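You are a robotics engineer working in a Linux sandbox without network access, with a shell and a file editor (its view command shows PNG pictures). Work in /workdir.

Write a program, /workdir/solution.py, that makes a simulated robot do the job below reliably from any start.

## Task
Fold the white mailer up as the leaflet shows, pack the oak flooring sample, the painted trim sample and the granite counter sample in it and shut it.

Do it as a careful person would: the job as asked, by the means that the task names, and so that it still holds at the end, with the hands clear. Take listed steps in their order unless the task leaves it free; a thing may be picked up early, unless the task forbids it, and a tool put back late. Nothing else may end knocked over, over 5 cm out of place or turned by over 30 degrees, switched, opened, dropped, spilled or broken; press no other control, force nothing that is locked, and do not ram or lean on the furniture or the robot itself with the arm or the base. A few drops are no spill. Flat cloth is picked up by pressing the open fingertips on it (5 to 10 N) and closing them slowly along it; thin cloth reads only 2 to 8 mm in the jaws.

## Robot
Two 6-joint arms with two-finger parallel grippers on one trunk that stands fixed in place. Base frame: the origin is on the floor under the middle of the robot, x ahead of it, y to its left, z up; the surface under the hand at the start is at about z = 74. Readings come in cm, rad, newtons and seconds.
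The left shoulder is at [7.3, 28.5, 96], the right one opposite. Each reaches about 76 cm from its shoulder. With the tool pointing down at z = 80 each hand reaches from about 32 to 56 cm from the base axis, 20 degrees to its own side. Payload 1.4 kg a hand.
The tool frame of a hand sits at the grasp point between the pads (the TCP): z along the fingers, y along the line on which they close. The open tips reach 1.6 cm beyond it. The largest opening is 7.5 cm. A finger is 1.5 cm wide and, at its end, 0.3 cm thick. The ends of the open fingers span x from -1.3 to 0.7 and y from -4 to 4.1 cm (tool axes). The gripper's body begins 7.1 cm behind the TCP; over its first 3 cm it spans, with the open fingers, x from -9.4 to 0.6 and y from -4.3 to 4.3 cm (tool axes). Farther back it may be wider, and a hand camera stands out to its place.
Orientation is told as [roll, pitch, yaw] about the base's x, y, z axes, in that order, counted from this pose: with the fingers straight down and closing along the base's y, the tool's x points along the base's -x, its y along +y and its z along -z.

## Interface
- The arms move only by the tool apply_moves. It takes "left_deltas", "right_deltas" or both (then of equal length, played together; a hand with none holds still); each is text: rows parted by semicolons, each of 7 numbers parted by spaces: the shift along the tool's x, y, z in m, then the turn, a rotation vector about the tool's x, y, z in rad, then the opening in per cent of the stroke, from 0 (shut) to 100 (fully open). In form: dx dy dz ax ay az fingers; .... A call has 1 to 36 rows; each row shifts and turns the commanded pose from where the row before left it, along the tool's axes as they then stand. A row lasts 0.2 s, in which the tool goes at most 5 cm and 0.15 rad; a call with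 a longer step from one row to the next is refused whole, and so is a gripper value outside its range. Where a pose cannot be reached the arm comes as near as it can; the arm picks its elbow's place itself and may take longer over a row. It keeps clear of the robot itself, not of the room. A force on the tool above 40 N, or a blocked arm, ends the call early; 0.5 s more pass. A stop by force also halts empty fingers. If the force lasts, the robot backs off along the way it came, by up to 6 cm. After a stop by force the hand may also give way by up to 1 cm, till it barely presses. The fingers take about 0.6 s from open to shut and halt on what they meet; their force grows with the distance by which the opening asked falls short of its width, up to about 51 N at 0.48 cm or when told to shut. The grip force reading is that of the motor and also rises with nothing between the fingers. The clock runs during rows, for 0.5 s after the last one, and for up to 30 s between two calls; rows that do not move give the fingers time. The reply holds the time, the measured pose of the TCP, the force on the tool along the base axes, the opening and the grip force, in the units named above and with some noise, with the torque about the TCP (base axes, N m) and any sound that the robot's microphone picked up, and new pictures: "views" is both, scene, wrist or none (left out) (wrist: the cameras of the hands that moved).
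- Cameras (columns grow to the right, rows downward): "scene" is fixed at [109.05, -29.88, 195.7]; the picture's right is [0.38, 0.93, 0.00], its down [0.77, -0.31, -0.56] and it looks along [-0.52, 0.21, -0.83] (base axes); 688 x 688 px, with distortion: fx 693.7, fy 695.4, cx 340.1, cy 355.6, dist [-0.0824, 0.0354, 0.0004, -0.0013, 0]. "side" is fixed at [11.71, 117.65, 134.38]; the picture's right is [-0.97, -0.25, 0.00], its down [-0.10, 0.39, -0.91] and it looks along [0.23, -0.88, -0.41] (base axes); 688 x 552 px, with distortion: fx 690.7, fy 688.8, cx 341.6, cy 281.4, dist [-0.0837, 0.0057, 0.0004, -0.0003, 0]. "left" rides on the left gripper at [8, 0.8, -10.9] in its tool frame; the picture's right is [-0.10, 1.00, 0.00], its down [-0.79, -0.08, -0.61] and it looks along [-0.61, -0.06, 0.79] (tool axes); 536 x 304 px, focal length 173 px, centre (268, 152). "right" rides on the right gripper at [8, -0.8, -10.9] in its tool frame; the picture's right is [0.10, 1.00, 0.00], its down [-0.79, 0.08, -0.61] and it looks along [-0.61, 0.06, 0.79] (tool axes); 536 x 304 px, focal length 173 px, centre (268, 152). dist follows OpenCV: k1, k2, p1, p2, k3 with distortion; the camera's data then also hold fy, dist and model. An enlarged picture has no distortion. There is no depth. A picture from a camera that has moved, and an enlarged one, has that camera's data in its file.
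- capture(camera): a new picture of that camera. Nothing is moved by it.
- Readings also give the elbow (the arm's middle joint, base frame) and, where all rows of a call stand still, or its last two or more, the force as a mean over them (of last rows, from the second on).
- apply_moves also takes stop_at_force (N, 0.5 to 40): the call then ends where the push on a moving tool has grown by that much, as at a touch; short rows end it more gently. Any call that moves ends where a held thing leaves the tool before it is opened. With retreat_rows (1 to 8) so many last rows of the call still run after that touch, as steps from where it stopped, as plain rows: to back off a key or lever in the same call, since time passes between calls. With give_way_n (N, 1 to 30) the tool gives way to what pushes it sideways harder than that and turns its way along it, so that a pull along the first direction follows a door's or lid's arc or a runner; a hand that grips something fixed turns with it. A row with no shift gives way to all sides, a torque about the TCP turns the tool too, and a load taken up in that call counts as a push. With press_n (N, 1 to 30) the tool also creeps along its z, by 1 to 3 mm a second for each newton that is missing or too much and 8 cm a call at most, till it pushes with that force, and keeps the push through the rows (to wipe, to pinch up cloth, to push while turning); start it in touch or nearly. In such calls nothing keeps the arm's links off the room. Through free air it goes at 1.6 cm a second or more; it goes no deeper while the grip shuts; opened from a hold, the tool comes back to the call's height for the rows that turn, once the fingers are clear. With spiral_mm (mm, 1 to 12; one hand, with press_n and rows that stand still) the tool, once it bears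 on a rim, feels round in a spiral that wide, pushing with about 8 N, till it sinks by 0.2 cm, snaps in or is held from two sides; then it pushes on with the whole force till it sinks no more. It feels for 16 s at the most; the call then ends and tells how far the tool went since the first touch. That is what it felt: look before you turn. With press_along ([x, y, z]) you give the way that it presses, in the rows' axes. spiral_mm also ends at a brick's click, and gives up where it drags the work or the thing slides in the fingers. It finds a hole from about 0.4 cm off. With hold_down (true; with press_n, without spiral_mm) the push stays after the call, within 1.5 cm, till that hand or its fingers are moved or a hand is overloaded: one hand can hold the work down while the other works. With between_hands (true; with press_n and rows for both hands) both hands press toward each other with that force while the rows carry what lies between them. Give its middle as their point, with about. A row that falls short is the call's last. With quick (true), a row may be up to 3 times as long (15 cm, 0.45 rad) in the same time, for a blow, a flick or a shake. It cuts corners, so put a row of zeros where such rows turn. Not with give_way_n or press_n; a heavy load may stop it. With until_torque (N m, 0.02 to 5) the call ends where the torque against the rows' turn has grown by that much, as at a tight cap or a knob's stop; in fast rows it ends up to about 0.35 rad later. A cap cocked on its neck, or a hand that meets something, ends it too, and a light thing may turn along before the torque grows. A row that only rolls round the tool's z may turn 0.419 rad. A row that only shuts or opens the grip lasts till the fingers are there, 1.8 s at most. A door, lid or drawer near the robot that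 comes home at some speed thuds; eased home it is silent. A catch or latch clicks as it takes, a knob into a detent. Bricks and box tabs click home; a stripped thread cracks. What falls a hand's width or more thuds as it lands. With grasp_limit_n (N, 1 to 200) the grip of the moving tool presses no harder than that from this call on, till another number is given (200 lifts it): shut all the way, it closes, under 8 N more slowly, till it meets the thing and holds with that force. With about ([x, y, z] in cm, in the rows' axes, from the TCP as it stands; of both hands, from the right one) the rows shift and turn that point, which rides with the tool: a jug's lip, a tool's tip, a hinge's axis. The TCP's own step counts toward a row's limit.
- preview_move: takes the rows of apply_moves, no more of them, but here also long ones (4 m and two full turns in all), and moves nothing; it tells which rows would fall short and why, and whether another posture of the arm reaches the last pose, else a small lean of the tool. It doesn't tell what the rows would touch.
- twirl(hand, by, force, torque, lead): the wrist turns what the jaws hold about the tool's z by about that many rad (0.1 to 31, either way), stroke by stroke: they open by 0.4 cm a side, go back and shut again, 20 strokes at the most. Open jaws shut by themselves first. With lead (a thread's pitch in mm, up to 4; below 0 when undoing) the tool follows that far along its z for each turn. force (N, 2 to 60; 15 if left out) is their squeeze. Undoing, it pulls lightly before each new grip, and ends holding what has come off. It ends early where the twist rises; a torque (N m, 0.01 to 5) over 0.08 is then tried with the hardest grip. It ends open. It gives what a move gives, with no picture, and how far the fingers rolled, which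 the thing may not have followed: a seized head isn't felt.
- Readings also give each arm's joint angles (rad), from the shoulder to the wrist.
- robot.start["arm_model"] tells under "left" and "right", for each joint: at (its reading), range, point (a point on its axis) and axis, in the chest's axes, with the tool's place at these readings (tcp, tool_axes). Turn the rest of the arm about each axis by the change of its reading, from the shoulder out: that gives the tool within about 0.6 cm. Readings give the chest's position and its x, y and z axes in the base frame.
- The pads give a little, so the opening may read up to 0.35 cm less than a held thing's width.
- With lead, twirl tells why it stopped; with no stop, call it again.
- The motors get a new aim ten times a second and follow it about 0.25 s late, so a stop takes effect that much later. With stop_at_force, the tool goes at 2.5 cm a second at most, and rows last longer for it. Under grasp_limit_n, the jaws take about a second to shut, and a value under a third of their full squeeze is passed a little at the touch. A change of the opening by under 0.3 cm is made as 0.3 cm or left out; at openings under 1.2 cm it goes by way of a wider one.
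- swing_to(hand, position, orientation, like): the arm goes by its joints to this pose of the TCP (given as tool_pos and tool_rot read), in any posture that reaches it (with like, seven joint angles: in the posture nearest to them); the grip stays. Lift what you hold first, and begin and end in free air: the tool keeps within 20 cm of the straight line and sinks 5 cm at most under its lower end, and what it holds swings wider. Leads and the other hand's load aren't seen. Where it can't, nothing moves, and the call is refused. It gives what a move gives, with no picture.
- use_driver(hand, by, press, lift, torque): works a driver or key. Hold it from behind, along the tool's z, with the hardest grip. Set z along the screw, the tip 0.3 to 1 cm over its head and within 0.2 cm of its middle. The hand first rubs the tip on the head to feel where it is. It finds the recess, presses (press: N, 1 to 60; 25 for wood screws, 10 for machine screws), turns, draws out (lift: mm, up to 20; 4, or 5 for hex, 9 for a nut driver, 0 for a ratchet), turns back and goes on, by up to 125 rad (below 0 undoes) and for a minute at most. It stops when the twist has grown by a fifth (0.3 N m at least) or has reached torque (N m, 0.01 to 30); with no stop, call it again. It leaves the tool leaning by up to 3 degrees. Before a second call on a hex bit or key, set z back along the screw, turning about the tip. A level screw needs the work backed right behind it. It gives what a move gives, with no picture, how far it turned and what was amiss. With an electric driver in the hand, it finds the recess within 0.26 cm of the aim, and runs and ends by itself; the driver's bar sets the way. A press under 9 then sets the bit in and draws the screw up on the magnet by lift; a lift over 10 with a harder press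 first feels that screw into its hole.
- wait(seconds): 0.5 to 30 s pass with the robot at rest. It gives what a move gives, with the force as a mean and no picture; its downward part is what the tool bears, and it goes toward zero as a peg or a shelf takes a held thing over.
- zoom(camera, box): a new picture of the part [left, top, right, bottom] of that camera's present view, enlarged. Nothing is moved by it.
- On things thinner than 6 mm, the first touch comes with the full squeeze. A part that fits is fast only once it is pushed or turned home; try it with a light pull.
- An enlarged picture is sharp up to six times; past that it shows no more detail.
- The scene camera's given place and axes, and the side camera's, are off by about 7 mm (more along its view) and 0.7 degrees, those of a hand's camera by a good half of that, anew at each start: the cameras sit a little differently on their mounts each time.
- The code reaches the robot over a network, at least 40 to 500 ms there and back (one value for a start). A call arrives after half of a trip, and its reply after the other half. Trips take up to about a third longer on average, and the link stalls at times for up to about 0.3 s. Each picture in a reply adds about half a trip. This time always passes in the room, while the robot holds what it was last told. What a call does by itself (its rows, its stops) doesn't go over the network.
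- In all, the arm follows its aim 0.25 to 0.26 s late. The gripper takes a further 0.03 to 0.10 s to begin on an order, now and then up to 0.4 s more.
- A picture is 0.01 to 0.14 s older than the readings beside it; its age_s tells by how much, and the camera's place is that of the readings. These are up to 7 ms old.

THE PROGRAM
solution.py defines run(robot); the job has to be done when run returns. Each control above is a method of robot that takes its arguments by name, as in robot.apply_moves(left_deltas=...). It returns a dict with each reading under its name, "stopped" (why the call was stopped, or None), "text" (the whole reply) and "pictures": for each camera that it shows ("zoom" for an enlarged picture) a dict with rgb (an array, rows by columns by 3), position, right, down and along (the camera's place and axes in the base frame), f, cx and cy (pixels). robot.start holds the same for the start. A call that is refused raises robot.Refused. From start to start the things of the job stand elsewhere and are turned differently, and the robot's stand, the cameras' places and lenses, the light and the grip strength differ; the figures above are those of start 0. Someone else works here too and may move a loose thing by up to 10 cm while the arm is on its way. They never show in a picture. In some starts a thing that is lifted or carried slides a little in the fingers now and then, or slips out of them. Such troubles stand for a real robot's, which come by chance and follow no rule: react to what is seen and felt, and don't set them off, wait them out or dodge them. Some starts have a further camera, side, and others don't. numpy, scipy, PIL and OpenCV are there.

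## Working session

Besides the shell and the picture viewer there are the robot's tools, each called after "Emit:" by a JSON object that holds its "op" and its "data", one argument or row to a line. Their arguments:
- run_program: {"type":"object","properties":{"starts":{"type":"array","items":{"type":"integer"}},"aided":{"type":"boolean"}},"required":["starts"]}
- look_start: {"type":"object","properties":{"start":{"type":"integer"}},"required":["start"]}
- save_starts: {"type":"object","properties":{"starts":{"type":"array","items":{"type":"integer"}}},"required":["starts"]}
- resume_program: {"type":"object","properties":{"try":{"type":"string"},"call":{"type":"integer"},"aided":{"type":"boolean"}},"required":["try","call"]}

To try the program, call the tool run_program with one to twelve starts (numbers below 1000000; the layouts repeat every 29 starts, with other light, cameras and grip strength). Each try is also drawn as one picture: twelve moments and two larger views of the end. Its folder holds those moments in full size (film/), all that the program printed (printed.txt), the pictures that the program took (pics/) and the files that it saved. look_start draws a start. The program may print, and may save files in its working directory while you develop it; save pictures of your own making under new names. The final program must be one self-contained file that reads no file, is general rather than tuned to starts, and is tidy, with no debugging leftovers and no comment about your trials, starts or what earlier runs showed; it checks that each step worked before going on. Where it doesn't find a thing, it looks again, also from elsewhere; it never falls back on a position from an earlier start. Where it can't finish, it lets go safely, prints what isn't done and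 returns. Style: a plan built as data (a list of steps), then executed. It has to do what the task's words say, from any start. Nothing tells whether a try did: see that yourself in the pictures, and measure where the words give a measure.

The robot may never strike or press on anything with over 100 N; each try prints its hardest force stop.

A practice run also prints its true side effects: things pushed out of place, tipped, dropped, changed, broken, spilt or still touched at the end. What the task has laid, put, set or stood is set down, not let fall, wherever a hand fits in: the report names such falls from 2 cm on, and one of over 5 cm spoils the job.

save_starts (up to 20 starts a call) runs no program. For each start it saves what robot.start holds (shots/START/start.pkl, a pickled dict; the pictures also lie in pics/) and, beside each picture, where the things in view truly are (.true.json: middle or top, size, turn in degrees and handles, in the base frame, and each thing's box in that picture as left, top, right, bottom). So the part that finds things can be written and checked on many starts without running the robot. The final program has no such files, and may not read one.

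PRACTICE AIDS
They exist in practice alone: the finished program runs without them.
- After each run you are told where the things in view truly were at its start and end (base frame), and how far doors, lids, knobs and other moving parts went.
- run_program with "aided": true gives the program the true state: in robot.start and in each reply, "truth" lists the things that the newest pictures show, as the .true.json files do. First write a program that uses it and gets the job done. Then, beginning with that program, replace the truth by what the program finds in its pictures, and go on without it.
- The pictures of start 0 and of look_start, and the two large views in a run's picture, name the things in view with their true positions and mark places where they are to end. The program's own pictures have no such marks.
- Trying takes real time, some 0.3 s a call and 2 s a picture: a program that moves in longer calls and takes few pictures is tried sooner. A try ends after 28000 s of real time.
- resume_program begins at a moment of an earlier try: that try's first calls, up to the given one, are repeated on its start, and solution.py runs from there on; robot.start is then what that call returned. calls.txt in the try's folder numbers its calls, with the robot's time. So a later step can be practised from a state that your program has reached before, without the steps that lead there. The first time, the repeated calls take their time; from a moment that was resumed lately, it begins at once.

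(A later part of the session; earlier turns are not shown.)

```bash
cd /workdir/dev; cat src/50_steps.py src/60_plan.py
```

```text
# ---------------------------------------------------------------- the steps

HANDLE = 56


class Job(Tidier):
    """Each step goes on from the state that it finds, and ends by checking its result."""

    def __init__(self, robot):
        super().__init__(robot)
        self.locked = set()

    def lay_out_blank(self, slack=2.5):
        """Has the flat blank at the place for the folding, with room round it."""
        if self.attempt > 1:
            self.locate(*SAMPLES)
            self.make_room()
        for go in range(7):
            if apart(self.eyes.place, self.work) < (1 + go / 8 if go else slack):
                return
            self.slide_blank()
        raise Trouble("the blank does not follow the fingers")

    def slide_blank(self):
        """Drags the blank by a fingertip on each side."""
        def path(side, at, turn):
            return [self.key(side, (*at, CARD), turn, push=-8 * Z, pace=2, place=place) for place in places]

        def stance(side):
            stances = [((along, 13), tool(heading, lean)) for along in (0, 4, -4) for heading, lean in ((-65, 10), (-90, 10), (-40, 25))]
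            return max(stances, key=lambda choice: min(1, self.ease(side, *path(side, *choice)[::len(places) - 1])))

        count = 3 + int(apart(self.eyes.place, self.work) / 1.2)
        places = way(self.eyes.place, self.work, count)
        stances = {side: stance(side) for side in SIDES}
        self.reach({side: self.press_keys(side, *stances[side], 8)[0] for side in SIDES})
        places, paths = way(self.eyes.place, self.work, count), {}
        for side in SIDES:
            keys = path(side, *stances[side])
            pulled = [key._replace(push=key.push + 6.5 * unit(key.position - last.position + 1e-6)) for last, key in zip(keys, keys[1:])]
            eased = keys[-1]._replace(push=np.zeros(3))
            paths[side] = [*self.press_keys(side, *stances[side], 8)[1:], *pulled, pulled[-1], eased, eased,
                           eased._replace(position=eased.position + 5 * Z)]
        self.rig.move(paths)
        self.eyes.expect_at(0.25 * places[0] + 0.75 * self.work)
        self.look()

    def fold_back_ear(self, side):
        """Lifts a back ear and lays it over, so that it comes to rest upright."""
        self.lay_out_blank()
        if self.eyes.angle("back ear", side) < 26:
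            self.lift_edge(side, (8.4 - 0.5 * (self.attempt % 3), 9), 4.85, 90)
            self.look(side, back_ear=(35, 22))
            require(self.eyes.angle("back ear", side) > 26, "the ear stays down")
        turn, hinge = tool(0, 12, 25), vec(8.4, 9, 0.15)
        self.arrive(side, self.key(side, hinge + (0, 6, 6), turn), 7)
        self.move(side, self.key(side, hinge + (0, 6, 1), turn, pace=2),
                  *self.crease(side, hinge, Y, Z, 3.6, turn, 30, 172, 1.6, 2, 1.2), self.key(side, hinge + (0, 0, 8), turn))
        self.look(side, back_ear=(78, 22))
        require(self.eyes.angle("back ear", side) > 72, "the ear springs back")

    def lift_inner_wall(self, side):
        if self.eyes.inner_rise(side) < 25:
            self.lay_out_blank()
            self.lift_edge(side, (0, 16.9), 6.9, 102)
            self.look(side, wall_top=(18, 8), inner_wall=(23, 20))
            require(self.eyes.inner_rise(side) > 25, "the inner wall stays down")

    def flap_key(self, side, angle, along, gap, pitch=0, slide=0, **more):
        """The key with the jaws on an inner wall that stands at an angle, with the floor tipped about its front crease."""
        tip, hinge = about(Y, -pitch), vec(-5.4, 0, 0.15)
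        at = vec(2, 16.9 + along * cos(angle), 0.4 + along * sin(angle))
        return self.key(side, hinge + tip @ (at - hinge) + slide * X, tip @ tool(0, 0, 90 - angle), gap, **more)

    def take_inner_wall(self, side):
        def by_edge(beyond, **more):
            return self.key(side, edge - beyond * turn[:, 2], turn, 4.5, **more)

        rise, turn = max(self.eyes.inner_rise(side), 33), tool(0, 0, 90 - HANDLE)
        edge = vec(2, 16.9 + 6.9 * cos(rise), 0.3 + 6.9 * sin(rise))
        self.arrive(side, by_edge(3), 11)
        self.move(side, by_edge(-1.6, pace=1.6), self.flap_key(side, HANDLE, 3.2, 4.5, pace=1),
                  *[self.flap_key(side, HANDLE, 2.4, 0)] * 3, self.flap_key(side, HANDLE, 2.4, 0, push=-2 * Z), grasp_limit_n=60)
        require(self.arms[side].gap > 0.12, "the inner wall is not in the jaws")

    def crease_front_wall(self):
        """Tips the floor forward by a side flap, so that the table bends the front wall."""
        side = SIDES[self.attempt % 4 < 2]
        self.lift_inner_wall(side)
        self.lay_out_blank()
        self.take_inner_wall(side)
        self.travel({-side: self.rest_key(-side)})
        most = 49.4 - self.eyes.place[0]
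        keys = [self.flap_key(side, HANDLE, 2.4, 0, pitch, min(most, 3 * sin(2 * pitch) + 33 * (1 - cos(pitch))), push=-3 * Z, pace=1.8)
                for pitch in np.linspace(0, 72, 13)]
        ending = [self.flap_key(side, 42, along, gap, 0, 0.7) for along, gap in ((2.4, 0), (2.4, 3), (2.4, 3), (9.5, 3))]
        self.move(side, *keys, *keys[-1:] * 7, *keys[::-1], *ending)
        self.eyes.expect_at(self.eyes.place + (0.7, 0, 0))
        self.look(side, front_wall=(27, 14), wall_top=(12, 8), inner_wall=(28, 13))
        require(self.eyes.angle("front wall") > 20, "the front wall stays down")

    def wall_key(self, side, height, gap, **more):
        """The key with the jaws over the upright front wall's top edge."""
        return self.key(side, (-5.4, 5.3, height), tool(-90, 41), gap, **more)

    def stand_front_wall(self):
        """Bends the front wall well past upright with the near finger's pad, so that it stays standing."""
        def key(angle, shift=(0, 0, 0), force=3, pace=1.4):
            ray, onward = vec(-cos(angle), 0, sin(angle)), vec(sin(angle), 0, cos(angle))
            at = vec(-5.4, 5, 0.15) + (7.06 * ray - 2 * Z if angle < 90 else 5.06 * ray) - 0.15 * onward + shift
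            return self.key(LEFT, at, tool(-90, 30), np.interp(angle, (45, 110), (7, 3.2)), -1,
                            push=force * (onward - np.interp(angle, (40, 70), (1, 0)) * ray), pace=pace)

        if self.eyes.angle("front wall") < 20:
            self.crease_front_wall()
        self.lay_out_blank()
        start = max(self.eyes.angle("front wall"), 27)
        self.arrive(LEFT, key(start, (-1.3, 0, 6), 0, 3), 10, ((4.2, 4), tool(-10, 5, 24), 21))
        self.move(LEFT, key(start, (-1.3, 0, 0), 0, 2), key(start, force=0), *map(key, np.linspace(start, 145, 8)), *[key(145)] * 3)
        on_ears = self.tip(LEFT, -1)[2]
        for force in range(14, 32, 2):
            self.move(LEFT, *[key(145)._replace(push=force * self.frame(LEFT)[0] @ vec(0.3, 0, -0.95))] * 3)
            if on_ears - self.tip(LEFT, -1)[2] > 1.1:
                break
        self.rig.wait(4)
        self.move(LEFT, key(145), key(145), key(130, force=0), key(100, force=0), self.wall_key(LEFT, 5.4, 5, pace=1.5))
        for side in SIDES:
            self.expect(side, front_ear=(-32, 18))
        self.look(front_wall=(88, 20))
        require(self.eyes.angle("front wall") > 86 - 3 * self.attempt, "the front wall springs back")

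    def hold_front_wall(self, side):
        if self.holding(side, "front wall"):
            return
        if np.linalg.norm(self.arms[side].key.position - self.wall_key(side, 5.4, 5).position) > 1.5:
            self.reach({side: self.wall_key(side, 10, 5)})
        self.move(side, self.wall_key(side, 5.4, 5, pace=2), *[self.wall_key(side, 5.4, 0)] * 2,
                  self.wall_key(side, 5.4, 0, push=-7 * Z), grasp_limit_n=40)
        self.note_hold(side, "front wall", 0.12, 0.6)
        self.expect(side, front_wall=(90, 3))

    def fold_front_ear(self, side):
        self.hold_front_wall(-side)
        turn, hinge = tool(-90, 46, 8), vec(-5.7, 9, 4.2)
        start = min(-42, self.eyes.angle("front ear", side))
        behind = hinge + about(Z, -start) @ vec(-2.3, 3.4, 0)
        self.reach({side: self.key(side, behind + 6 * Z, turn)})
        self.move(side, self.key(side, behind, turn, pace=2),
                  *self.crease(side, hinge, Y, X, 3.4, turn, start, 160, 2.0, 1.5), self.key(side, hinge + (3, 3, 6), turn))
        self.look(side, front_ear=(80, 25))
        require(self.eyes.angle("front ear", side) > 72, "the ear springs back")

    def take_back_ear(self, side):
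        def key(gap, back=0, **more):
            wall, turn = self.eyes.angle("back wall"), tool(0, 5)
            at = vec(5.4, 9, 0.15) + about(Y, -wall) @ vec(4.2, 0, 2.3)
            return self.key(side, at - back * turn[:, 2], turn, gap, **more)

        self.reach({side: key(4, 5)})
        self.move(side, key(4, 4), key(4, pace=1.5), key(0), key(0), grasp_limit_n=60)
        self.note_hold(side, "back ear", 0.12, 0.6)

    def swing_back_wall(self, side, goal):
        """Turns the back wall to an angle by the ear in the jaws."""
        def key(angle):
            turn = about(-axes[:, 1] * side, angle - wall)
            return Key(hinge + turn @ (held.position - hinge), turn @ held.turn, 0, -(3 + angle / 20) * Z, 1)

        wall, held, (axes, origin) = self.eyes.angle("back wall"), self.arms[side].key, self.frame(side)
        hinge = origin + axes @ vec(5.4, 0, 0.15)
        self.move(side, *map(key, np.linspace(wall, goal, 2 + int(abs(goal - wall) / 7))))
        self.look(back_wall=(goal, 5))

    def raise_back_wall(self):
        """Takes the back wall up hand over hand by its ears, and leaves the right hand holding it.

        It is held a little short of upright, which keeps the lid's wing out of the rising side's way.
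        """
        if not self.holding(RIGHT, "back ear"):
            if not self.holding(LEFT, "back ear"):
                self.hold_front_wall(RIGHT)
                self.take_back_ear(LEFT)
                self.swing_back_wall(LEFT, 48)
            self.take_back_ear(RIGHT)
            self.carry(SIDES, self.bench + 1.5 * X)
        if LEFT in self.holds:
            self.release(LEFT)
            self.move(LEFT, self.scoop_key(LEFT, 24, 12, 10, 48, pace=4))
        if abs(self.eyes.angle("back wall") - 86.5) > 3:
            self.swing_back_wall(RIGHT, 86)
        require(self.holding(RIGHT, "back ear") and abs(self.eyes.angle("back wall") - 86.5) < 4, "the back wall is not up")

    def scoop_key(self, side, y, z, lean, bank, gap=0, pace=1.2, **more):
        """The key with the inner finger's tip at a point of the side's cross-section."""
        return self.key(side, (0.8, y, z), about(X, -bank) @ tool(0, lean), gap, -1, pace=pace, **more)

    def raise_side(self, side):
        """Lifts the outer wall by the foot of the inner one, gets under it and pushes it upright."""
        def by_foot(angle):
            ray = vec(0, cos(angle), sin(angle))
            return self.scoop_key(side, *(vec(0, 9.33, 0.15) + 8.1 * ray)[1:], 10, 48, push=-3 * ray)

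        if self.eyes.angle("outer wall", side) < 18:
            edge = 16.9 + 6.9 * cos(max(25, self.eyes.inner_rise(side)))
            self.reach({side: self.scoop_key(side, edge + 2.5, 3.5, 10, 48)}, 10)
            self.move(side, self.scoop_key(side, edge + 1, 0.9, 10, 48), self.scoop_key(side, 18.6, 0.8, 10, 48),
                      *map(by_foot, (5, 15, 25, 35, 45, 55, 65, 65)),
                      self.scoop_key(side, 17.5, 5.5, 10, 48), self.scoop_key(side, 18, 1.3, 10, 50))
            self.look(side, outer_wall=(22, 13))
            require(self.eyes.angle("outer wall", side) > 12, "the side wall stays down")
        else:
            self.reach({side: self.scoop_key(side, 22, 3.5, 10, 48)}, 14)
            self.move(side, self.scoop_key(side, 18, 1.3, 10, 50))
        before = self.eyes.place
        self.move(side, *(self.scoop_key(side, *point) for point in (
            (15.2, 1, 10, 52), (14.7, 3.7, 16, 56), (13.6, 6.8, 24, 64, 3), (11.8, 10, 34, 64, 6.4),
            (8.8, 10.9, 42, 58, 7), (6, 10, 42, 50, 6.4))))
        self.look(side, outer_wall=(78, 25), wall_top=(self.eyes.angle("wall top", side) + 5, 8),
                  inner_wall=(self.eyes.angle("inner wall", side) + 15, 15))
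        require(self.eyes.angle("outer wall", side) > 55 and apart(before, self.eyes.place) < 3, "the side wall has not come up")

    def ridge_key(self, side, z, gap, force=0, **more):
        """The key with the jaws astride a rolled side and the palm toward its ridge."""
        return self.key(side, (1.5, 9, z), tool(0, 42), gap, push=-force * Z, **more)._replace(lever=vec(0.6, 0, -5.6))

    def seat_side(self, side):
        """Squeezes the inner wall over its slots and presses the ridge down in a light grip, till both tabs click home."""
        def press(gap, force, rows=1):
            return [self.ridge_key(side, 2.2, gap, force, pace=1)] * rows

        def home():
            return self.rig.clicks >= 2 * (len(self.locked) + 1)

        self.expect(side, outer_wall=(70, 20), wall_top=(45, 15), inner_wall=(85, 20))
        self.move(side, self.ridge_key(side, 3.2, 3, pace=1), *press(2.6, 4), grasp_limit_n=60)
        hardest = next((force for force in (27, 25, 23, 21) if self.rig.allows(side, *press(0, force + 1))), 19)
        for force, grip in ((4, 5), (12, 3), (0, 8), (18, 2), (8, 5), (15, 10)):
            self.move(side, *press(0, force, 7), grasp_limit_n=60)
            self.move(side, *press(0, force, 2), *press(0, hardest, 7), grasp_limit_n=grip)
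            if not home():
                self.move(side, *press(1.4, hardest, 4))
            if home():
                break
            self.move(side, *press(2.4, 19, 5), *press(2.4, 8), grasp_limit_n=60)
        require(home(), "the tabs do not click home")
        self.locked.add(side)
        self.move(side, *press(2, hardest, 4), *press(2, 12), *press(0, 12, 4), grasp_limit_n=25)
        self.note_hold(side, "side", 0.5, 1.5)

    def hold_side(self, side):
        if not self.holding(side, "side"):
            self.reach({side: self.ridge_key(side, 9, 3)}, 11)
            self.move(side, self.ridge_key(side, 3.5, 3, pace=1.5), *[self.ridge_key(side, 3.5, 0)] * 3,
                      self.ridge_key(side, 3.5, 0, 6), grasp_limit_n=25)
            self.note_hold(side, "side", 0.5, 1.5)

    def lock_side(self, side):
        """Rolls a side over both ears and locks it, while the other hand holds the mailer."""
        if side in self.locked:
            return
        if -side in self.locked:
            self.hold_side(-side)
        else:
            self.raise_back_wall()
        if apart(self.eyes.place, self.bench) > 4:
            self.carry((-side,), self.bench + X)
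        self.raise_side(side)
        if not self.locked:
            self.swing_back_wall(RIGHT, self.eyes.angle("back wall") + 3.7)
        self.move(side, *(self.scoop_key(side, y, z, 42, bank, gap) for y, z, bank, gap in (
            (4.8, 8.3, 34, 5.8), (4.4, 6.3, 16, 5.4), (5.2, 4.6, 5, 4.4))))
        self.look(side, outer_wall=(90, 5), wall_top=(27, 10), inner_wall=(100, 10))
< truncated lines 273-289 >
... (6, 9)).all()

    def lay_in(self, name):
        grip = self.hover(name, PACKING_LEANS)
        if grip is None:
            self.shift(name, self.needed_room())
            raise Trouble("the %s lies awkwardly" % name)
        require(apart(self.eyes.place, self.bench) < 4, "the box has been moved")
        beside = grip._replace(place=vec(*placed((-1, 20 * grip.side), self.eyes.place), self.eyes.place[2]))
        self.grasp(name, grip)
        self.convey(name, grip.side, *self.skim(grip, beside))
        self.rig.settle(grip.side)
        self.look()
        require(apart(self.eyes.place, self.bench) < 4, "the box has been moved")
        above, inside = (grip._replace(place=self.eyes.place, bank=bank) for bank in (16, 8))
        beside, gap = beside._replace(bank=16), SAMPLES[name].width + 0.5
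        self.convey(name, grip.side, self.grip_key(beside, 9, 0))
        self.over_box = True
        self.convey(name, grip.side, self.grip_key(above, 9, 0), self.grip_key(above, 5, 0, pace=1.8))
        self.set_down(name, inside, CARD + THICKNESS * (len(SAMPLES) - len(self.eyes.samples)), gap)
        self.move(grip.side, self.grip_key(inside, 4.5, gap, pace=2), self.grip_key(above, 6.5, gap, pace=2),
                  self.grip_key(above, 9, gap), self.grip_key(beside, 9, gap))

    def pack(self, name):
        """Lays a sample in the box, on top of those that are there."""
        self.place_box()
        if not (self.over_box and self.lies_in_box(name)):
            self.over_box = False
            self.lay_in(name)
        self.over_box = False
        del self.eyes.samples[name]

    def on_lid(self, tilt, bend, beyond, y):
        """A point on the tuck, or for `beyond` below 0 on the lid, with the lid tilted forward from upright."""
        angle = tilt + bend * (beyond > 0)
        hinge = vec(5.4, y, 7.2)
        return hinge + 10.39 * vec(-sin(tilt), 0, cos(tilt)) + beyond * vec(-sin(angle), 0, cos(angle))

    def lid_tilt(self):
        return self.eyes.angle("back wall") + self.eyes.angle("lid") - 90

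    def hold_lid(self, side):
        """Clamps the lid's edge together with the flat wing beside it."""
        def clamp(tilt, y, gap, **more):
            return self.key(side, self.on_lid(tilt, 0, -6.3, y), about(Y, -tilt) @ tool(-89, 73), gap, **more)

        self.reach({side: clamp(self.lid_tilt(), 16, 5), -side: self.wing_key(-side, -15, 10, 1)}, 14)
        tilt = self.lid_tilt()
        self.move(side, clamp(tilt, 7.2, 5, pace=2), *[clamp(tilt, 7.2, 0)] * 3, clamp(0, 7.2, 0, push=-5 * Z), grasp_limit_n=200)
        self.note_hold(side, "lid", 0.12, 0.6)
        self.look(lid=(0, 4))

    def wing_key(self, side, angle, radius, gap, **more):
        """The key with the jaws' front finger at an angle round a wing's hinge."""
        turn, height = tool(np.interp(angle, (60, 140), (-78, -89)), 70), np.interp(angle, (100, 150), (12.2, 11.4))
        return self.key(side, (5.4 - radius * sin(angle), 8.2 + radius * cos(angle), height), turn, gap, -1, **more)

    def watch_key(self, side):
        """The key from which a hand's camera sees the standing lid's flaps."""
        return self.key(side, (-1, 17, 21), tool(-75, 62), 6)

    def sweep(self, side, key, goals, force):
        """Pushes a flap of the lid from angle to angle, harder while the finger lags; a hand that holds the lid pushes back."""
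        def braced(key):
            return held._replace(push=-key.push * (1, 1, 0.5), lever=held.turn.T @ (key.position - held.position))

        held, least, most, stage = self.arms[-side].key, 0.75 * force, 1.7 * force, 0
        for _ in range(len(goals) + 4):
            keys = [key(angle, force) for angle in (goals[stage] - 10, goals[stage])]
            self.rig.move({side: keys, **({-side: list(map(braced, keys))} if -side in self.holds else {})})
            lag = (keys[-1].position - self.arms[side].pose()[0]) @ unit(keys[-1].push)
            force, stage = np.clip(force + 1.3 * lag, least, most), stage + (lag < 1)
            if stage == len(goals):
                break
        return {-side: [held]}

    def pinch_wing(self, side):
        """Sweeps a wing forward with one finger and squeezes it against the lid."""
        def key(angle, force):
            radius, gap = np.interp(angle, (60, 130), (4.3, 3.5)), np.interp(angle, (10, 35, 60, 85, 110, 130), (0, 2, 5, 6, 6, 5))
            return self.wing_key(side, angle, radius, gap, push=force * vec(-cos(angle), -sin(angle), 0), pace=1.2)

        if self.holding(side, "wing"):
            return
        start = self.wing_key(side, -15, 10, 1)
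        if np.linalg.norm(self.arms[side].key.position - start.position) > 3:
            self.reach({side: start}, 14)
        behind = np.clip(self.eyes.angle("wing", side), -20, 0)
        self.move(side, self.wing_key(side, behind - 15, 8, 1), key(behind - 20, 0), key(5, 0))
        eased = self.sweep(side, key, (35, 65, 95, 125), 2.5)
        self.rig.move({side: [self.wing_key(side, 160, 3, 2.4, pace=1), *[self.wing_key(side, 174, 3, 0)] * 6], **eased}, grasp_limit_n=40)
        self.note_hold(side, "wing", 0.4, 1.5)
        self.expect(side, wing=(172, 3), lid=(0, 4))

    def fold_tuck(self):
        """Sweeps the tuck forward and down with one finger and squeezes it against the lid, which the right hand holds."""
        def key(bend, radius, force=0, gap=None, aside=0, pace=1.4):
            turn = tool(np.interp(bend, (70, 130), (-80, -89)), 70)
            gap = np.interp(bend, (20, 80), (2, 6.6)) if gap is None else gap
            at = self.eyes.point("lid", 22.85, aside + np.interp(bend, (100, 150), (3.6, 5.2))) + radius * vec(-sin(bend), 0, cos(bend))
            return self.key(LEFT, at, turn, gap, -1, push=force * vec(-cos(bend), 0, -sin(bend)), pace=pace)

        if not self.holding(RIGHT, "wing"):
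            self.place_box(6)
            if self.eyes.angle("wing", LEFT) < 45:
                self.hold_lid(LEFT)
            self.pinch_wing(RIGHT)
        self.release(LEFT)
        self.carry((RIGHT,), self.bench)
        start = self.lid_tilt() + self.eyes.angle("tuck")
        behind, gap = min(0, start) - 25, 2.4 - 0.5 * self.attempt
        self.reach({LEFT: key(behind, 5.2, aside=9, pace=3)}, 20)
        self.move(LEFT, key(behind, 5.2, pace=2), *(key(bend, np.interp(bend, (0, 90), (5.2, 3.5))) for bend in np.linspace(-5, start - 8, 3)))
        eased = self.sweep(LEFT, lambda bend, force: key(bend, np.interp(bend, (20, 90), (4.9, 3.5)), force),
                           [bend for bend in (25, 50, 75, 100, 125) if bend > min(start + 12, 110)], 6)
        self.rig.move({LEFT: [key(145, 3.4, 3, 3.4, pace=0.8), key(165, 3, 1, gap, pace=0.8), *[key(174, 2.8, 0, gap)] * 20], **eased},
                      grasp_limit_n=30)
        self.move(LEFT, key(150, 3.4, 0, 3.5), key(120, 4.4, 0, 6), key(80, 5, 0, 6), key(80, 5, 0, 6, 11, 3), self.watch_key(LEFT))
        self.look(tuck=(60, 25))
        require(self.eyes.angle("tuck") > 68 - 2 * self.attempt, "the tuck springs back")

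    def fold_wings(self):
        for side in (RIGHT, LEFT):
            self.pinch_wing(side)
        self.rig.wait(3)
        self.holds.clear()
        self.rig.move({side: [self.wing_key(side, 130, 3.4, 5, pace=1.5), self.wing_key(side, 90, 4, 6), self.wing_key(side, 30, 9, 6),
                              self.watch_key(side)] for side in SIDES})
        for side in SIDES:
            self.expect(side, wing=(100, 13))
        self.look()
        require(min(self.eyes.angle("wing", side) for side in SIDES) > 65, "a wing springs back")
        self.square_wings()

    def square_wings(self):
        """Draws the over-bent wings back by their free edges; the creases' friction leaves them where they are put."""
        def key(side, angle, back=0, pace=1):
            turn, edge = tool(-20, 70), vec(5.4 - 6.05 * sin(angle), 8.2 + 6.05 * cos(angle), 12.8)
            return self.key(side, edge - 0.75 * Y + (1.7 - back) * turn[:, 2], turn, pace=pace)

        aside = {side: self.key(side, (-3.5, 12, 15), tool(-45, 68)) for side in SIDES}
        self.rig.move({side: [aside[side], key(side, 114, 4.3, 2)] for side in SIDES})
        self.look()
        for goal in 3 * self.attempt + vec(94, 91, 88, 85):
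            bent = [side for side in SIDES if self.eyes.angle("wing", side) > 96]
            if bent:
                self.rig.move({side: [key(side, 114), *[key(side, goal, pace=0.6)] * 3, key(side, 114), key(side, 114, 4.3, 2)]
                               for side in bent})
                for side in bent:
                    self.expect(side, wing=(96, 5))
                self.look()
        self.rig.move({side: [aside[side], self.watch_key(side)] for side in SIDES})
        require(min(self.eyes.angle("wing", side) for side in SIDES) > 87, "a wing stands out too far")

    def lid_key(self, tilt, roll, lean, gap=FULL_GAP, **more):
        """The key with the back finger on the lid's outside."""
        turn = tool(-78, lean) @ about(Z, roll)
        return self.key(LEFT, self.on_lid(tilt, 0, -3.3, 5.3) + 0.15 * Z - 0.55 * turn[:, 0], turn, gap, 1, **more)

    def lower_lid(self):
        """Brings the lid down with one finger on its back, while the other steers the tuck in behind the front wall."""
        def straddle(tilt, bend, down=3.3, y=5.3, slack=0, **more):
            ends = self.on_lid(tilt, bend, -3.3, y), self.on_lid(tilt, bend, down, y)
            fingers, span = tool(-78, 70)[:, 2], ends[0] - ends[1]
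            span = span - Y * (span @ fingers) / fingers[1]
            turn = np.column_stack([cross(unit(span), fingers), unit(span), fingers])
            gap = min(FULL_GAP, np.linalg.norm(span) + 0.35 + slack)
            return self.key(LEFT, sum(ends) / 2 - (0.55 + slack / 2) * turn[:, 0], turn, gap, **more)

        beside = {LEFT: straddle(self.lid_tilt(), self.eyes.angle("tuck"), y=13, slack=2), RIGHT: self.wing_key(RIGHT, 30, 14, 6)}
        self.reach(beside, 9)
        tilt, bend = self.lid_tilt(), self.eyes.angle("tuck")
        self.move(LEFT, straddle(tilt, bend, slack=2, pace=2), straddle(tilt, bend))
        path = [(max(goal, tilt + goal / 8), *rest) for goal, *rest in (
            (12, 100), (24, 110), (36, 116), (46, 120, 3.2), (56, 122, 3), (64, 122, 2.7))]
        force, stages = 4.5 - max(0, tilt) / 15, [path[:2], path[2:4], path[4:]]
        for _ in range(6):
            keys = [straddle(*point, pace=1, push=force * vec(-0.25, 0, -1)) for point in stages[0]]
            self.move(LEFT, *keys)
            lag = self.arms[LEFT].pose()[0][2] - keys[-1].position[2]
            self.expect(LEFT, lid=(stages[0][-1][0], 7), tuck=(stages[0][-1][1], 10))
            self.eyes.look()
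            force = np.clip(force + 1.5 * lag, min(force, 2), 10)
            stages = stages[1:] if lag < 0.7 else [stages[0][-1:]] + stages[1:]
            if not stages:
                break
        down = dict(pace=0.8, push=-force * Z)
        self.move(LEFT, straddle(71, 114, 2.2, **down), self.lid_key(76, 10, 66, 5.5, **down),
                  self.lid_key(83, -5, 58, **down), self.lid_key(90, -10, 45, **down))

    def shut_lid(self):
        """Presses the lid home and lets it go slowly: only the tuck's friction holds it, and a jerk would throw it up."""
        if self.lid_tilt() < 62:
            self.lower_lid()
        else:
            self.reach({LEFT: self.lid_key(50, -10, 45)}, 14)
            self.move(LEFT, self.lid_key(90, -10, 45, pace=1))
        self.move(LEFT, *(self.lid_key(90, -10, 45, push=-force * Z) for force in (*[12] * 15, *np.linspace(12, 0, 18))),
                  self.lid_key(76, -10, 45, pace=0.08), self.key(LEFT, (-3, 8, 14), tool(-78, 45), FULL_GAP, pace=1.5))
        self.expect(LEFT, lid=(75, 22), tuck=(75, 22))
        self.rest(14)
        self.look()
        require(self.lid_tilt() > 82 and self.eyes.angle("tuck") > 72, "the lid springs up")

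    def back_off(self, give_up=False):
        """Takes the hands that hold nothing, or both, away from the work, and sees how things stand."""
        self.put_back()
        if give_up:
            self.release(*SIDES)
        for side, arm in self.arms.items():
            if not self.holding(side, self.holds.get(side, "nothing")):
                self.holds.pop(side, None)
                if arm.key.position[2] < TABLE + 22:
                    away = 4 * Z - 5 * arm.key.turn[:, 2]
                    if not self.rig.allows(side, arm.key._replace(position=arm.pose()[0] + away, push=np.zeros(3))):
                        away = away * (0, 1, 1) + 2 * X
                    self.let_go(side, min(FULL_GAP, arm.gap + (0.8 if arm.gap > 4 else 2.5)), away)
        if not (give_up or self.eyes.look() or self.holds):
            self.locate()


# ---------------------------------------------------------------- the plan

Step = namedtuple("Step", "what action arguments tries", defaults=[(), 4])

PLAN = [
    Step("find the mailer and the samples", Job.choose_places, tries=2),
    Step("make room for the folding", Job.make_room, tries=6),
    Step("lay out the blank", Job.lay_out_blank, (1,)),
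    Step("crease the left back ear", Job.fold_back_ear, (LEFT,), 8),
    Step("crease the left inner wall", Job.lift_inner_wall, (LEFT,), 8),
    Step("crease the right back ear", Job.fold_back_ear, (RIGHT,), 8),
    Step("crease the right inner wall", Job.lift_inner_wall, (RIGHT,), 8),
    Step("stand the front wall up", Job.stand_front_wall, tries=6),
    Step("fold the right front ear in", Job.fold_front_ear, (RIGHT,)),
    Step("fold the left front ear in", Job.fold_front_ear, (LEFT,)),
    Step("raise the back wall", Job.raise_back_wall),
    Step("roll the left side over and lock it", Job.lock_side, (LEFT,)),
    Step("roll the right side over and lock it", Job.lock_side, (RIGHT,)),
    Step("stand the box free", Job.place_box, (1,)),
    *(Step("pack the " + name, Job.pack, (name,), 6) for name in SAMPLES),
    Step("fold the tuck", Job.fold_tuck),
    Step("fold the wings", Job.fold_wings),
    Step("shut the lid", Job.shut_lid),
]


def perform(job, step, troubles):
    """Tries a step till its check holds; gives what was last amiss, or None."""
    for job.attempt in range(step.tries):
        try:
            if job.attempt:
                job.back_off()
            return step.action(job, *step.arguments)
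        except troubles as trouble:
            amiss = str(trouble)
    return amiss


def run(robot):
    job, troubles = Job(robot), (Trouble, robot.Refused)
    for number, step in enumerate(PLAN):
        amiss = perform(job, step, troubles)
        if amiss:
            perform(job, Step("let go", Job.back_off, (True,), 2), troubles)
            print("Could not %s: %s. Not done: %s." % (step.what, amiss, "; ".join(left.what for left in PLAN[number:])))
            return
    print("The mailer is folded, packed and shut.")
```

```bash
cd /workdir/dev; sed -n 266,295p src/50_steps.py; cat src/45_samples.py
```

```text
            self.carry((-side,), self.bench + X)
        self.raise_side(side)
        if not self.locked:
            self.swing_back_wall(RIGHT, self.eyes.angle("back wall") + 3.7)
        self.move(side, *(self.scoop_key(side, y, z, 42, bank, gap) for y, z, bank, gap in (
            (4.8, 8.3, 34, 5.8), (4.4, 6.3, 16, 5.4), (5.2, 4.6, 5, 4.4))))
        self.look(side, outer_wall=(90, 5), wall_top=(27, 10), inner_wall=(100, 10))
        self.seat_side(side)
        self.look(side, outer_wall=(90, 2), wall_top=(87, 2), inner_wall=(93, 2), front_ear=(90, 2), back_ear=(90, 2))

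    def place_box(self, slack=3):
        """Has the open box standing free, where both hands reach it."""
        if apart(self.eyes.place, self.bench) > slack:
            if not self.holds:
                self.hold_side(self.side_of(self.eyes.place))
            self.carry(list(self.holds), self.bench)
        if self.holds:
            self.release(*SIDES)
            self.look()
        require(min(self.eyes.angle("outer wall", side) for side in SIDES) > 75, "a side has come open")

    def lies_in_box(self, name):
        """Whether a sample that has left the jaws over the box is nowhere on the table."""
        return name in self.survey(name) or (np.abs(seen_from(self.eyes.place, self.eyes.samples[name])) < (6, 9)).all()

    def lay_in(self, name):
        grip = self.hover(name, PACKING_LEANS)
        if grip is None:
            self.shift(name, self.needed_room())
            raise Trouble("the %s lies awkwardly" % name)
# ---------------------------------------------------------------- room to work in, and the samples

Grip = namedtuple("Grip", "side place lean bank", defaults=[0])
Grip.__doc__ = """A hand across a sample; the place is that of a mailer whose floor the sample would lie on, lengthwise.

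The hand leans along the sample, and banks away from the lid.
"""
PACKING_LEANS, ALL_LEANS = (25, 32, 40), (12, 0, 25, 32, 40, -8, -16, -25)
# The fingers' turns for hooking a sample, by lean and roll, and how much worse than the others each one bites.
HOOKS = [(tool(0, lean) @ about(Z, roll), drawback) for lean, roll, drawback in (
    (20, 0, 0), (32, 0, 0), (40, 0, 0), (47, 0, 0), (-10, 60, 0), (-30, 60, 0), (50, 30, 1), (52, 70, 3.5))]


def rim_points(name, place):
    """Points round a sample at a place."""
    outline = placed(sample_outline(name), place)
    return np.vstack(np.linspace(outline, np.roll(outline, 1, 0), 5, endpoint=False))


def cells_at(cells, points):
    rows, columns = (np.clip(np.round((points[..., n] - GRID[0, 0, n]) / CELL), 0, cells.shape[n] - 1).astype(int) for n in (0, 1))
    return cells[rows, columns]


def room_in(cells):
    """For each cell, the distance to the nearest one that is not free; below 0 within those."""
    inside, outside = (cv2.distanceTransform(np.uint8(part), cv2.DIST_L2, 5) for part in (cells, ~cells))
    return CELL * (inside - outside)


def way(start, end, count):
    """Places from one to another that keep a blank's far end back as long as they can."""
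    places, shares = np.linspace(start, end, count), np.linspace(0, 1, count)
    places[:, 0] = start[0] + (end[0] - start[0]) * (shares ** 2 if end[0] > start[0] else 1 - (1 - shares) ** 2)
    return places


def strokes(name):
    """Straight pushes on a sample's sides, in its own frame: the fingertip's two ends, and the sample's places cm by cm."""
    for turn, (depth, span) in zip((0, 90, 180, 270), [SAMPLES[name][:2], SAMPLES[name][1::-1]] * 2):
        for offset, veer, _ in corners(np.linspace(2 - span / 2, span / 2 - 2, 3), (-25, 0, 25), 0):
            point, start = placed([(-depth / 2, offset), (-depth / 2 - 1.6, offset)], (0, 0, turn))
            step, places = placed(X, (0, 0, turn + veer)), [np.zeros(3)]
            while len(places) < 8 and abs(places[-1][2] - veer) < 35:
                lever = vec(*(point - places[-1][:2]), 0)
                spin = cross(lever, (*step, 0)) / (np.hypot(depth, span) ** 2 / 13 + lever @ lever)
                point = point + step
                places.append(places[-1] + (*step, 0) - cross(spin, lever) + np.degrees(spin))
                if len(places) > 3:
                    yield (start, start + len(places) * step), np.array(places)


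class Tidier(Hands):
    """Chooses where to work, and handles the samples."""

    def __init__(self, robot):
        super().__init__(robot)
        self.table = self.work = self.bench = None
        self.way_back, self.over_box = [], False

    def choose_places(self):
        """Finds the things, and a place for the folding where both arms reach well and the blank lies on bare table."""
        def cost(place):
            return (np.maximum(0, 1 - cells_at(room, placed(rim, place))).sum() / 2
                    + abs(place[0] - 36.5) + abs(place[1]) / 2 + abs(place[2]) / 2)

        self.locate(*SAMPLES)
        self.table = self.eyes.free_table()
        room, rim = room_in(self.table), MARK_POINT[MARK_POINT[:, 0] > -7]
        self.work = min(corners(np.arange(34.5, 41.1, 0.5), np.arange(-14, 15), (-8, -4, 0, 4, 8)), key=cost)
        require(cells_at(room, placed(rim, self.work)).min() > -4, "the table has no room for the blank where both arms reach")
        self.bench = vec(max(38, self.work[0] + 1), self.work[1] / 2, 0)

    def needed_room(self):
        """The cells that the blank passes over, and those beside it that the hands need."""
        beside = vec((-13, 27), (11, 27), (11, -27), (-13, -27))
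        return (footprint([placed(panel.outline, place) for panel in PANELS.values()
                           for place in (*way(self.eyes.place, self.work, 6), self.bench)], 1.5)
                | footprint([placed(beside, place) for place in (self.work, self.bench)])
                | (np.abs(GRID[..., 1] - self.bench[1]) < 20))

    def side_of(self, place):
        return LEFT if place[1] > self.bench[1] else RIGHT

    def bare_table(self, name):
        """The cells that are free for a sample."""
        return self.table & ~footprint([self.eyes.outline(other) for other in self.eyes.samples if other != name], 1)

    def grip_key(self, grip, height, gap=FULL_GAP, **more):
        at = (grip.bank / 10, 0, 0.25 + 0.55 * abs(sin(grip.lean)) + 2.7 * sin(grip.bank) + height)
        return self.key(grip.side, at, about(Y, -grip.bank) @ tool(-90, grip.lean), gap, place=grip.place, **more)

    def ease_at(self, name, side, key):
        """The room that a hand has at a key by a sample, with the mailer and the other samples round it."""
        others = [np.c_[rim_points(other, place), np.full(20, TABLE + THICKNESS)]
                  for other, place in self.eyes.samples.items() if other != name]
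        rims = self.eyes.rims()
        return min(self.ease(side, key, key._replace(position=key.position + 6 * Z)),
                   clearance(key, rims[rims[:, 2] > TABLE + 1.2]) - 1.5, *(clearance(key, points) - 0.4 for points in others))

    def best_grip(self, name, place, leans):
        """The easiest grip on a sample at a place, with the first of the leans that leaves room enough; or None."""
        side = self.side_of(place)
        grips = [Grip(side, vec(*place[:2], wrapped(place[2] + turn - 90 * side) + 90 * side), lean)
                 for lean in leans for turn in (90, -90)]
        eases = [min(1, self.ease_at(name, side, self.grip_key(grip, 0))) for grip in grips]
        return grips[np.argmax(eases)] if max(eases) > 0 else None

    def parking(self, name, grip, keep_out):
        """The grip with which to put a sample down, near by, where it is out of the way and easy to pack."""
        arm, room = self.arms[grip.side], room_in(self.bare_table(name) & ~keep_out)
        places = corners(np.arange(28, 58, 1.5), grip.side * np.arange(22, 58, 1.5), np.arange(-30, 151, 30) * grip.side)
        rooms = np.array([cells_at(room, placed(rim_points(name, (0, 0, 90)), place)).min() for place in places])
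        costs = (np.linalg.norm(places[:, :2] - grip.place[:2], axis=1) + np.abs(places[:, 2] - grip.place[2]) / 20
                 + 12 * np.maximum(0, 2.5 - rooms) + np.maximum(0, np.linalg.norm(places[:, :2] - arm.base[:2], axis=1) - 44))
        for place in places[np.argsort(costs)[:300]]:
            goal = grip._replace(place=place)
            if self.ease_at(name, goal.side, self.grip_key(goal, 0)) > 0.3 and self.best_grip(name, place + (0, 0, 90), PACKING_LEANS[:1]):
                return goal
        raise Trouble("there is no room for the " + name)

    def find_sample(self, name, around=13):
        """Looks for a sample where it should be, or else all over the table; tells whether the first look found it."""
        self.eyes.look(name, around)
        found = self.eyes.find_again(name, around)
        if not found:
            self.locate(name)
        return found

    def travel_over_table(self, side, key):
        """Takes one hand to a key beside the mailer, round its standing parts."""
        if self.eyes.rims()[:, 2].max() > TABLE + 9:
            self.rest(10)
        self.travel({side: key}, 7)

    def approach(self, name, side, key):
        """Brings a hand to a key over a sample; tells whether that still lies where it was seen."""
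        before = self.eyes.samples[name]
        self.travel_over_table(side, key)
        if not self.find_sample(name):
            self.travel_over_table(side, key)
        return np.linalg.norm((self.eyes.samples[name] - before) * (1, 1, 0.125)) < 2.5

    def hover(self, name, *choices):
        """Brings a hand over a sample, with one of the first choice of leans that allows a grip; gives the grip or None."""
        def choose():
            return next(filter(None, (self.best_grip(name, self.eyes.samples[name], leans) for leans in choices)), None)

        for _ in range(4):
            grip, before = choose(), self.eyes.samples[name]
            if grip is None:
                return None
            if self.approach(name, grip.side, self.grip_key(grip, 6)):
                return grip._replace(place=grip.place + self.eyes.samples[name] - before)
        raise Trouble("the %s does not stay where it is seen" % name)

    def grasp(self, name, grip):
        self.move(grip.side, self.grip_key(grip, 3), self.grip_key(grip, 0, pace=1.2), *[self.grip_key(grip, 0, 0)] * 3, grasp_limit_n=60)
        self.check_load(name, grip.side)
        self.way_back = [(grip.side, self.arms[grip.side].key)]

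    def check_load(self, name, side):
        require(abs(self.arms[side].gap - SAMPLES[name].width) < 0.7, "the %s is not in the jaws" % name)

    def convey(self, name, side, *keys):
        self.move(side, *keys, carrying=True)
        self.check_load(name, side)
        self.way_back += [(side, key) for key in keys]

    def skim(self, grip, goal):
        """Keys that take a sample to above another place, just high enough to clear the others.

        Where the straight way brings the hand near the robot's beam, it goes outward first, or turns late or early.
        """
        shares = np.linspace(0, 1, 3 + int(apart(grip.place, goal.place) / 3))[:, None]
        paths = [[self.grip_key(grip._replace(place=place), 2.3, 0) for place in grip.place + (goal.place - grip.place) * shares ** powers]
                 for powers in vec((1, 1, 1), (1, 1, 2.5), (0.4, 1, 1), (0.4, 1, 2), (1, 1, 0.45))]
        return [self.grip_key(grip, 2.3, 0, pace=1.2), *max(paths, key=lambda path: min(1.8, self.ease(grip.side, *path[1:-1])))]

    def set_down(self, name, grip, height, gap):
        """Lowers the sample till it bears on what is at that height, and opens the jaws."""
        low = self.grip_key(grip, height, 0, pace=0.6)
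        self.convey(name, grip.side, self.grip_key(grip, height + 1, 0, pace=1.8))
        for force in (3, 6):
            self.convey(name, grip.side, low, low._replace(push=-force * Z))
            rest = (self.arms[grip.side].pose()[0] - low.position)[2]
            if rest < 0.5:
                break
        require(height + rest < 4.8, "the %s does not go down" % name)
        self.way_back = []
        self.move(grip.side, *[self.grip_key(grip, height + max(0, rest), gap)] * 4)

    def put_back(self):
        """Takes a sample that is still in the jaws back to where it came from."""
        keys, self.way_back = self.way_back, []
        if keys and self.arms[keys[0][0]].gap > 4:
            self.move(keys[0][0], *(key._replace(pace=1.5) for _, key in keys[::-1]))
            self.over_box = False

    def hook_key(self, side, point, hook, height=0, **more):
        """The key with the fingertips at a point of the table, leaning on the line from the shoulder."""
        heading = np.degrees(np.arctan2(*(point - self.arms[side].base[:2])[::-1]))
        return self.key(side, (0, 0, 0.4 + height), hook, place=(*point, heading), **more)

    def best_stroke(self, name, side):
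        """The push within reach that takes a sample over bare table farthest toward where it is easily gripped."""
        def cost(start, path):
            places = [vec(*placed(on, place), place[2] + on[2]) for on in path[2:]]
            room = min(cells_at(rooms, placed(start, place)), *(cells_at(rooms, rim_points(name, on)).min() for on in places))
            away = places[-1][:2] - self.arms[side].base[:2]
            askew = abs(placed(Y, (0, 0, places[-1][2])) @ unit(away))
            return abs(np.linalg.norm(away) - 42) + 2 * askew + 2 * max(0, 0.5 - room)

        place = self.eyes.samples[name]
        rooms = room_in(self.bare_table(name) & ~footprint([placed(panel.outline, self.eyes.place) for panel in PANELS.values()]))
        pushes = [(cost(ends[0], path), ends, path[-1]) for ends, path in strokes(name)]
        choices = [(price + drawback, ends, hook, goal) for price, ends, goal in pushes for hook, drawback in HOOKS]
        for _, ends, hook, goal in sorted(choices, key=lambda choice: choice[0])[:len(choices) // 2]:
            keys = [self.hook_key(side, end, hook) for end in placed(ends, place)]
            if self.ease(side, *keys) > -0.4 and min(self.ease_at(name, side, key) for key in keys) > -0.4:
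                return ends, hook, goal
        raise Trouble("the %s is out of reach" % name)

    def nudge(self, name):
        """Hooks the shut fingers behind a sample that no grip reaches, and pushes it some way along the table."""
        def key(point, height=0, **more):
            return self.hook_key(side, point, hook, height, **more)

        def drawn_back(point):
            high = key(point, 2, gap=FULL_GAP)
            return high._replace(position=high.position - 8 * high.turn[:, 2])

        side = self.side_of(self.eyes.samples[name])
        ends, hook, goal = self.best_stroke(name, side)
        if self.approach(name, side, drawn_back(placed(ends[0], self.eyes.samples[name]))):
            place = self.eyes.samples[name]
            start, end = placed(ends, place)
            self.move(side, key(start, 3.5), key(start, pace=0.9),
                      *(key(point, push=-2.5 * Z, pace=0.9) for point in (start, start, start, end, end)),
                      key(end), key(end, 4), drawn_back(end))
            self.eyes.samples[name] = vec(*placed(goal, place), place[2] + goal[2])
            self.find_sample(name)
            require(apart(self.eyes.samples[name], place) > 1.5, "the %s does not follow the fingers" % name)

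    def shift(self, name, keep_out):
        """Brings a sample nearer, or parks it outside of some cells."""
        grip = self.hover(name, ALL_LEANS)
        if grip is None:
            return self.nudge(name)
        goal = self.parking(name, grip, keep_out)
        self.grasp(name, grip)
        self.convey(name, grip.side, *self.skim(grip, goal))
        self.set_down(name, goal, 0, FULL_GAP)
        self.move(grip.side, self.grip_key(goal, 6, pace=2))
        self.eyes.samples[name] = goal.place + (0, 0, 90)
        self.find_sample(name)

    def make_room(self):
        """Parks the samples that lie in the way, the nearest first, and those that would be hard to pack."""
        keep_out = self.needed_room()
        for _ in range(12):
            awkward = [name for name, place in self.eyes.samples.items()
                       if cells_at(keep_out, rim_points(name, place)).any() or not self.best_grip(name, place, PACKING_LEANS)]
            if not awkward:
                return
            self.shift(min(awkward, key=lambda name: self.eyes.samples[name][0]), keep_out)
        raise Trouble("the %s is still in the way" % awkward[0])
```

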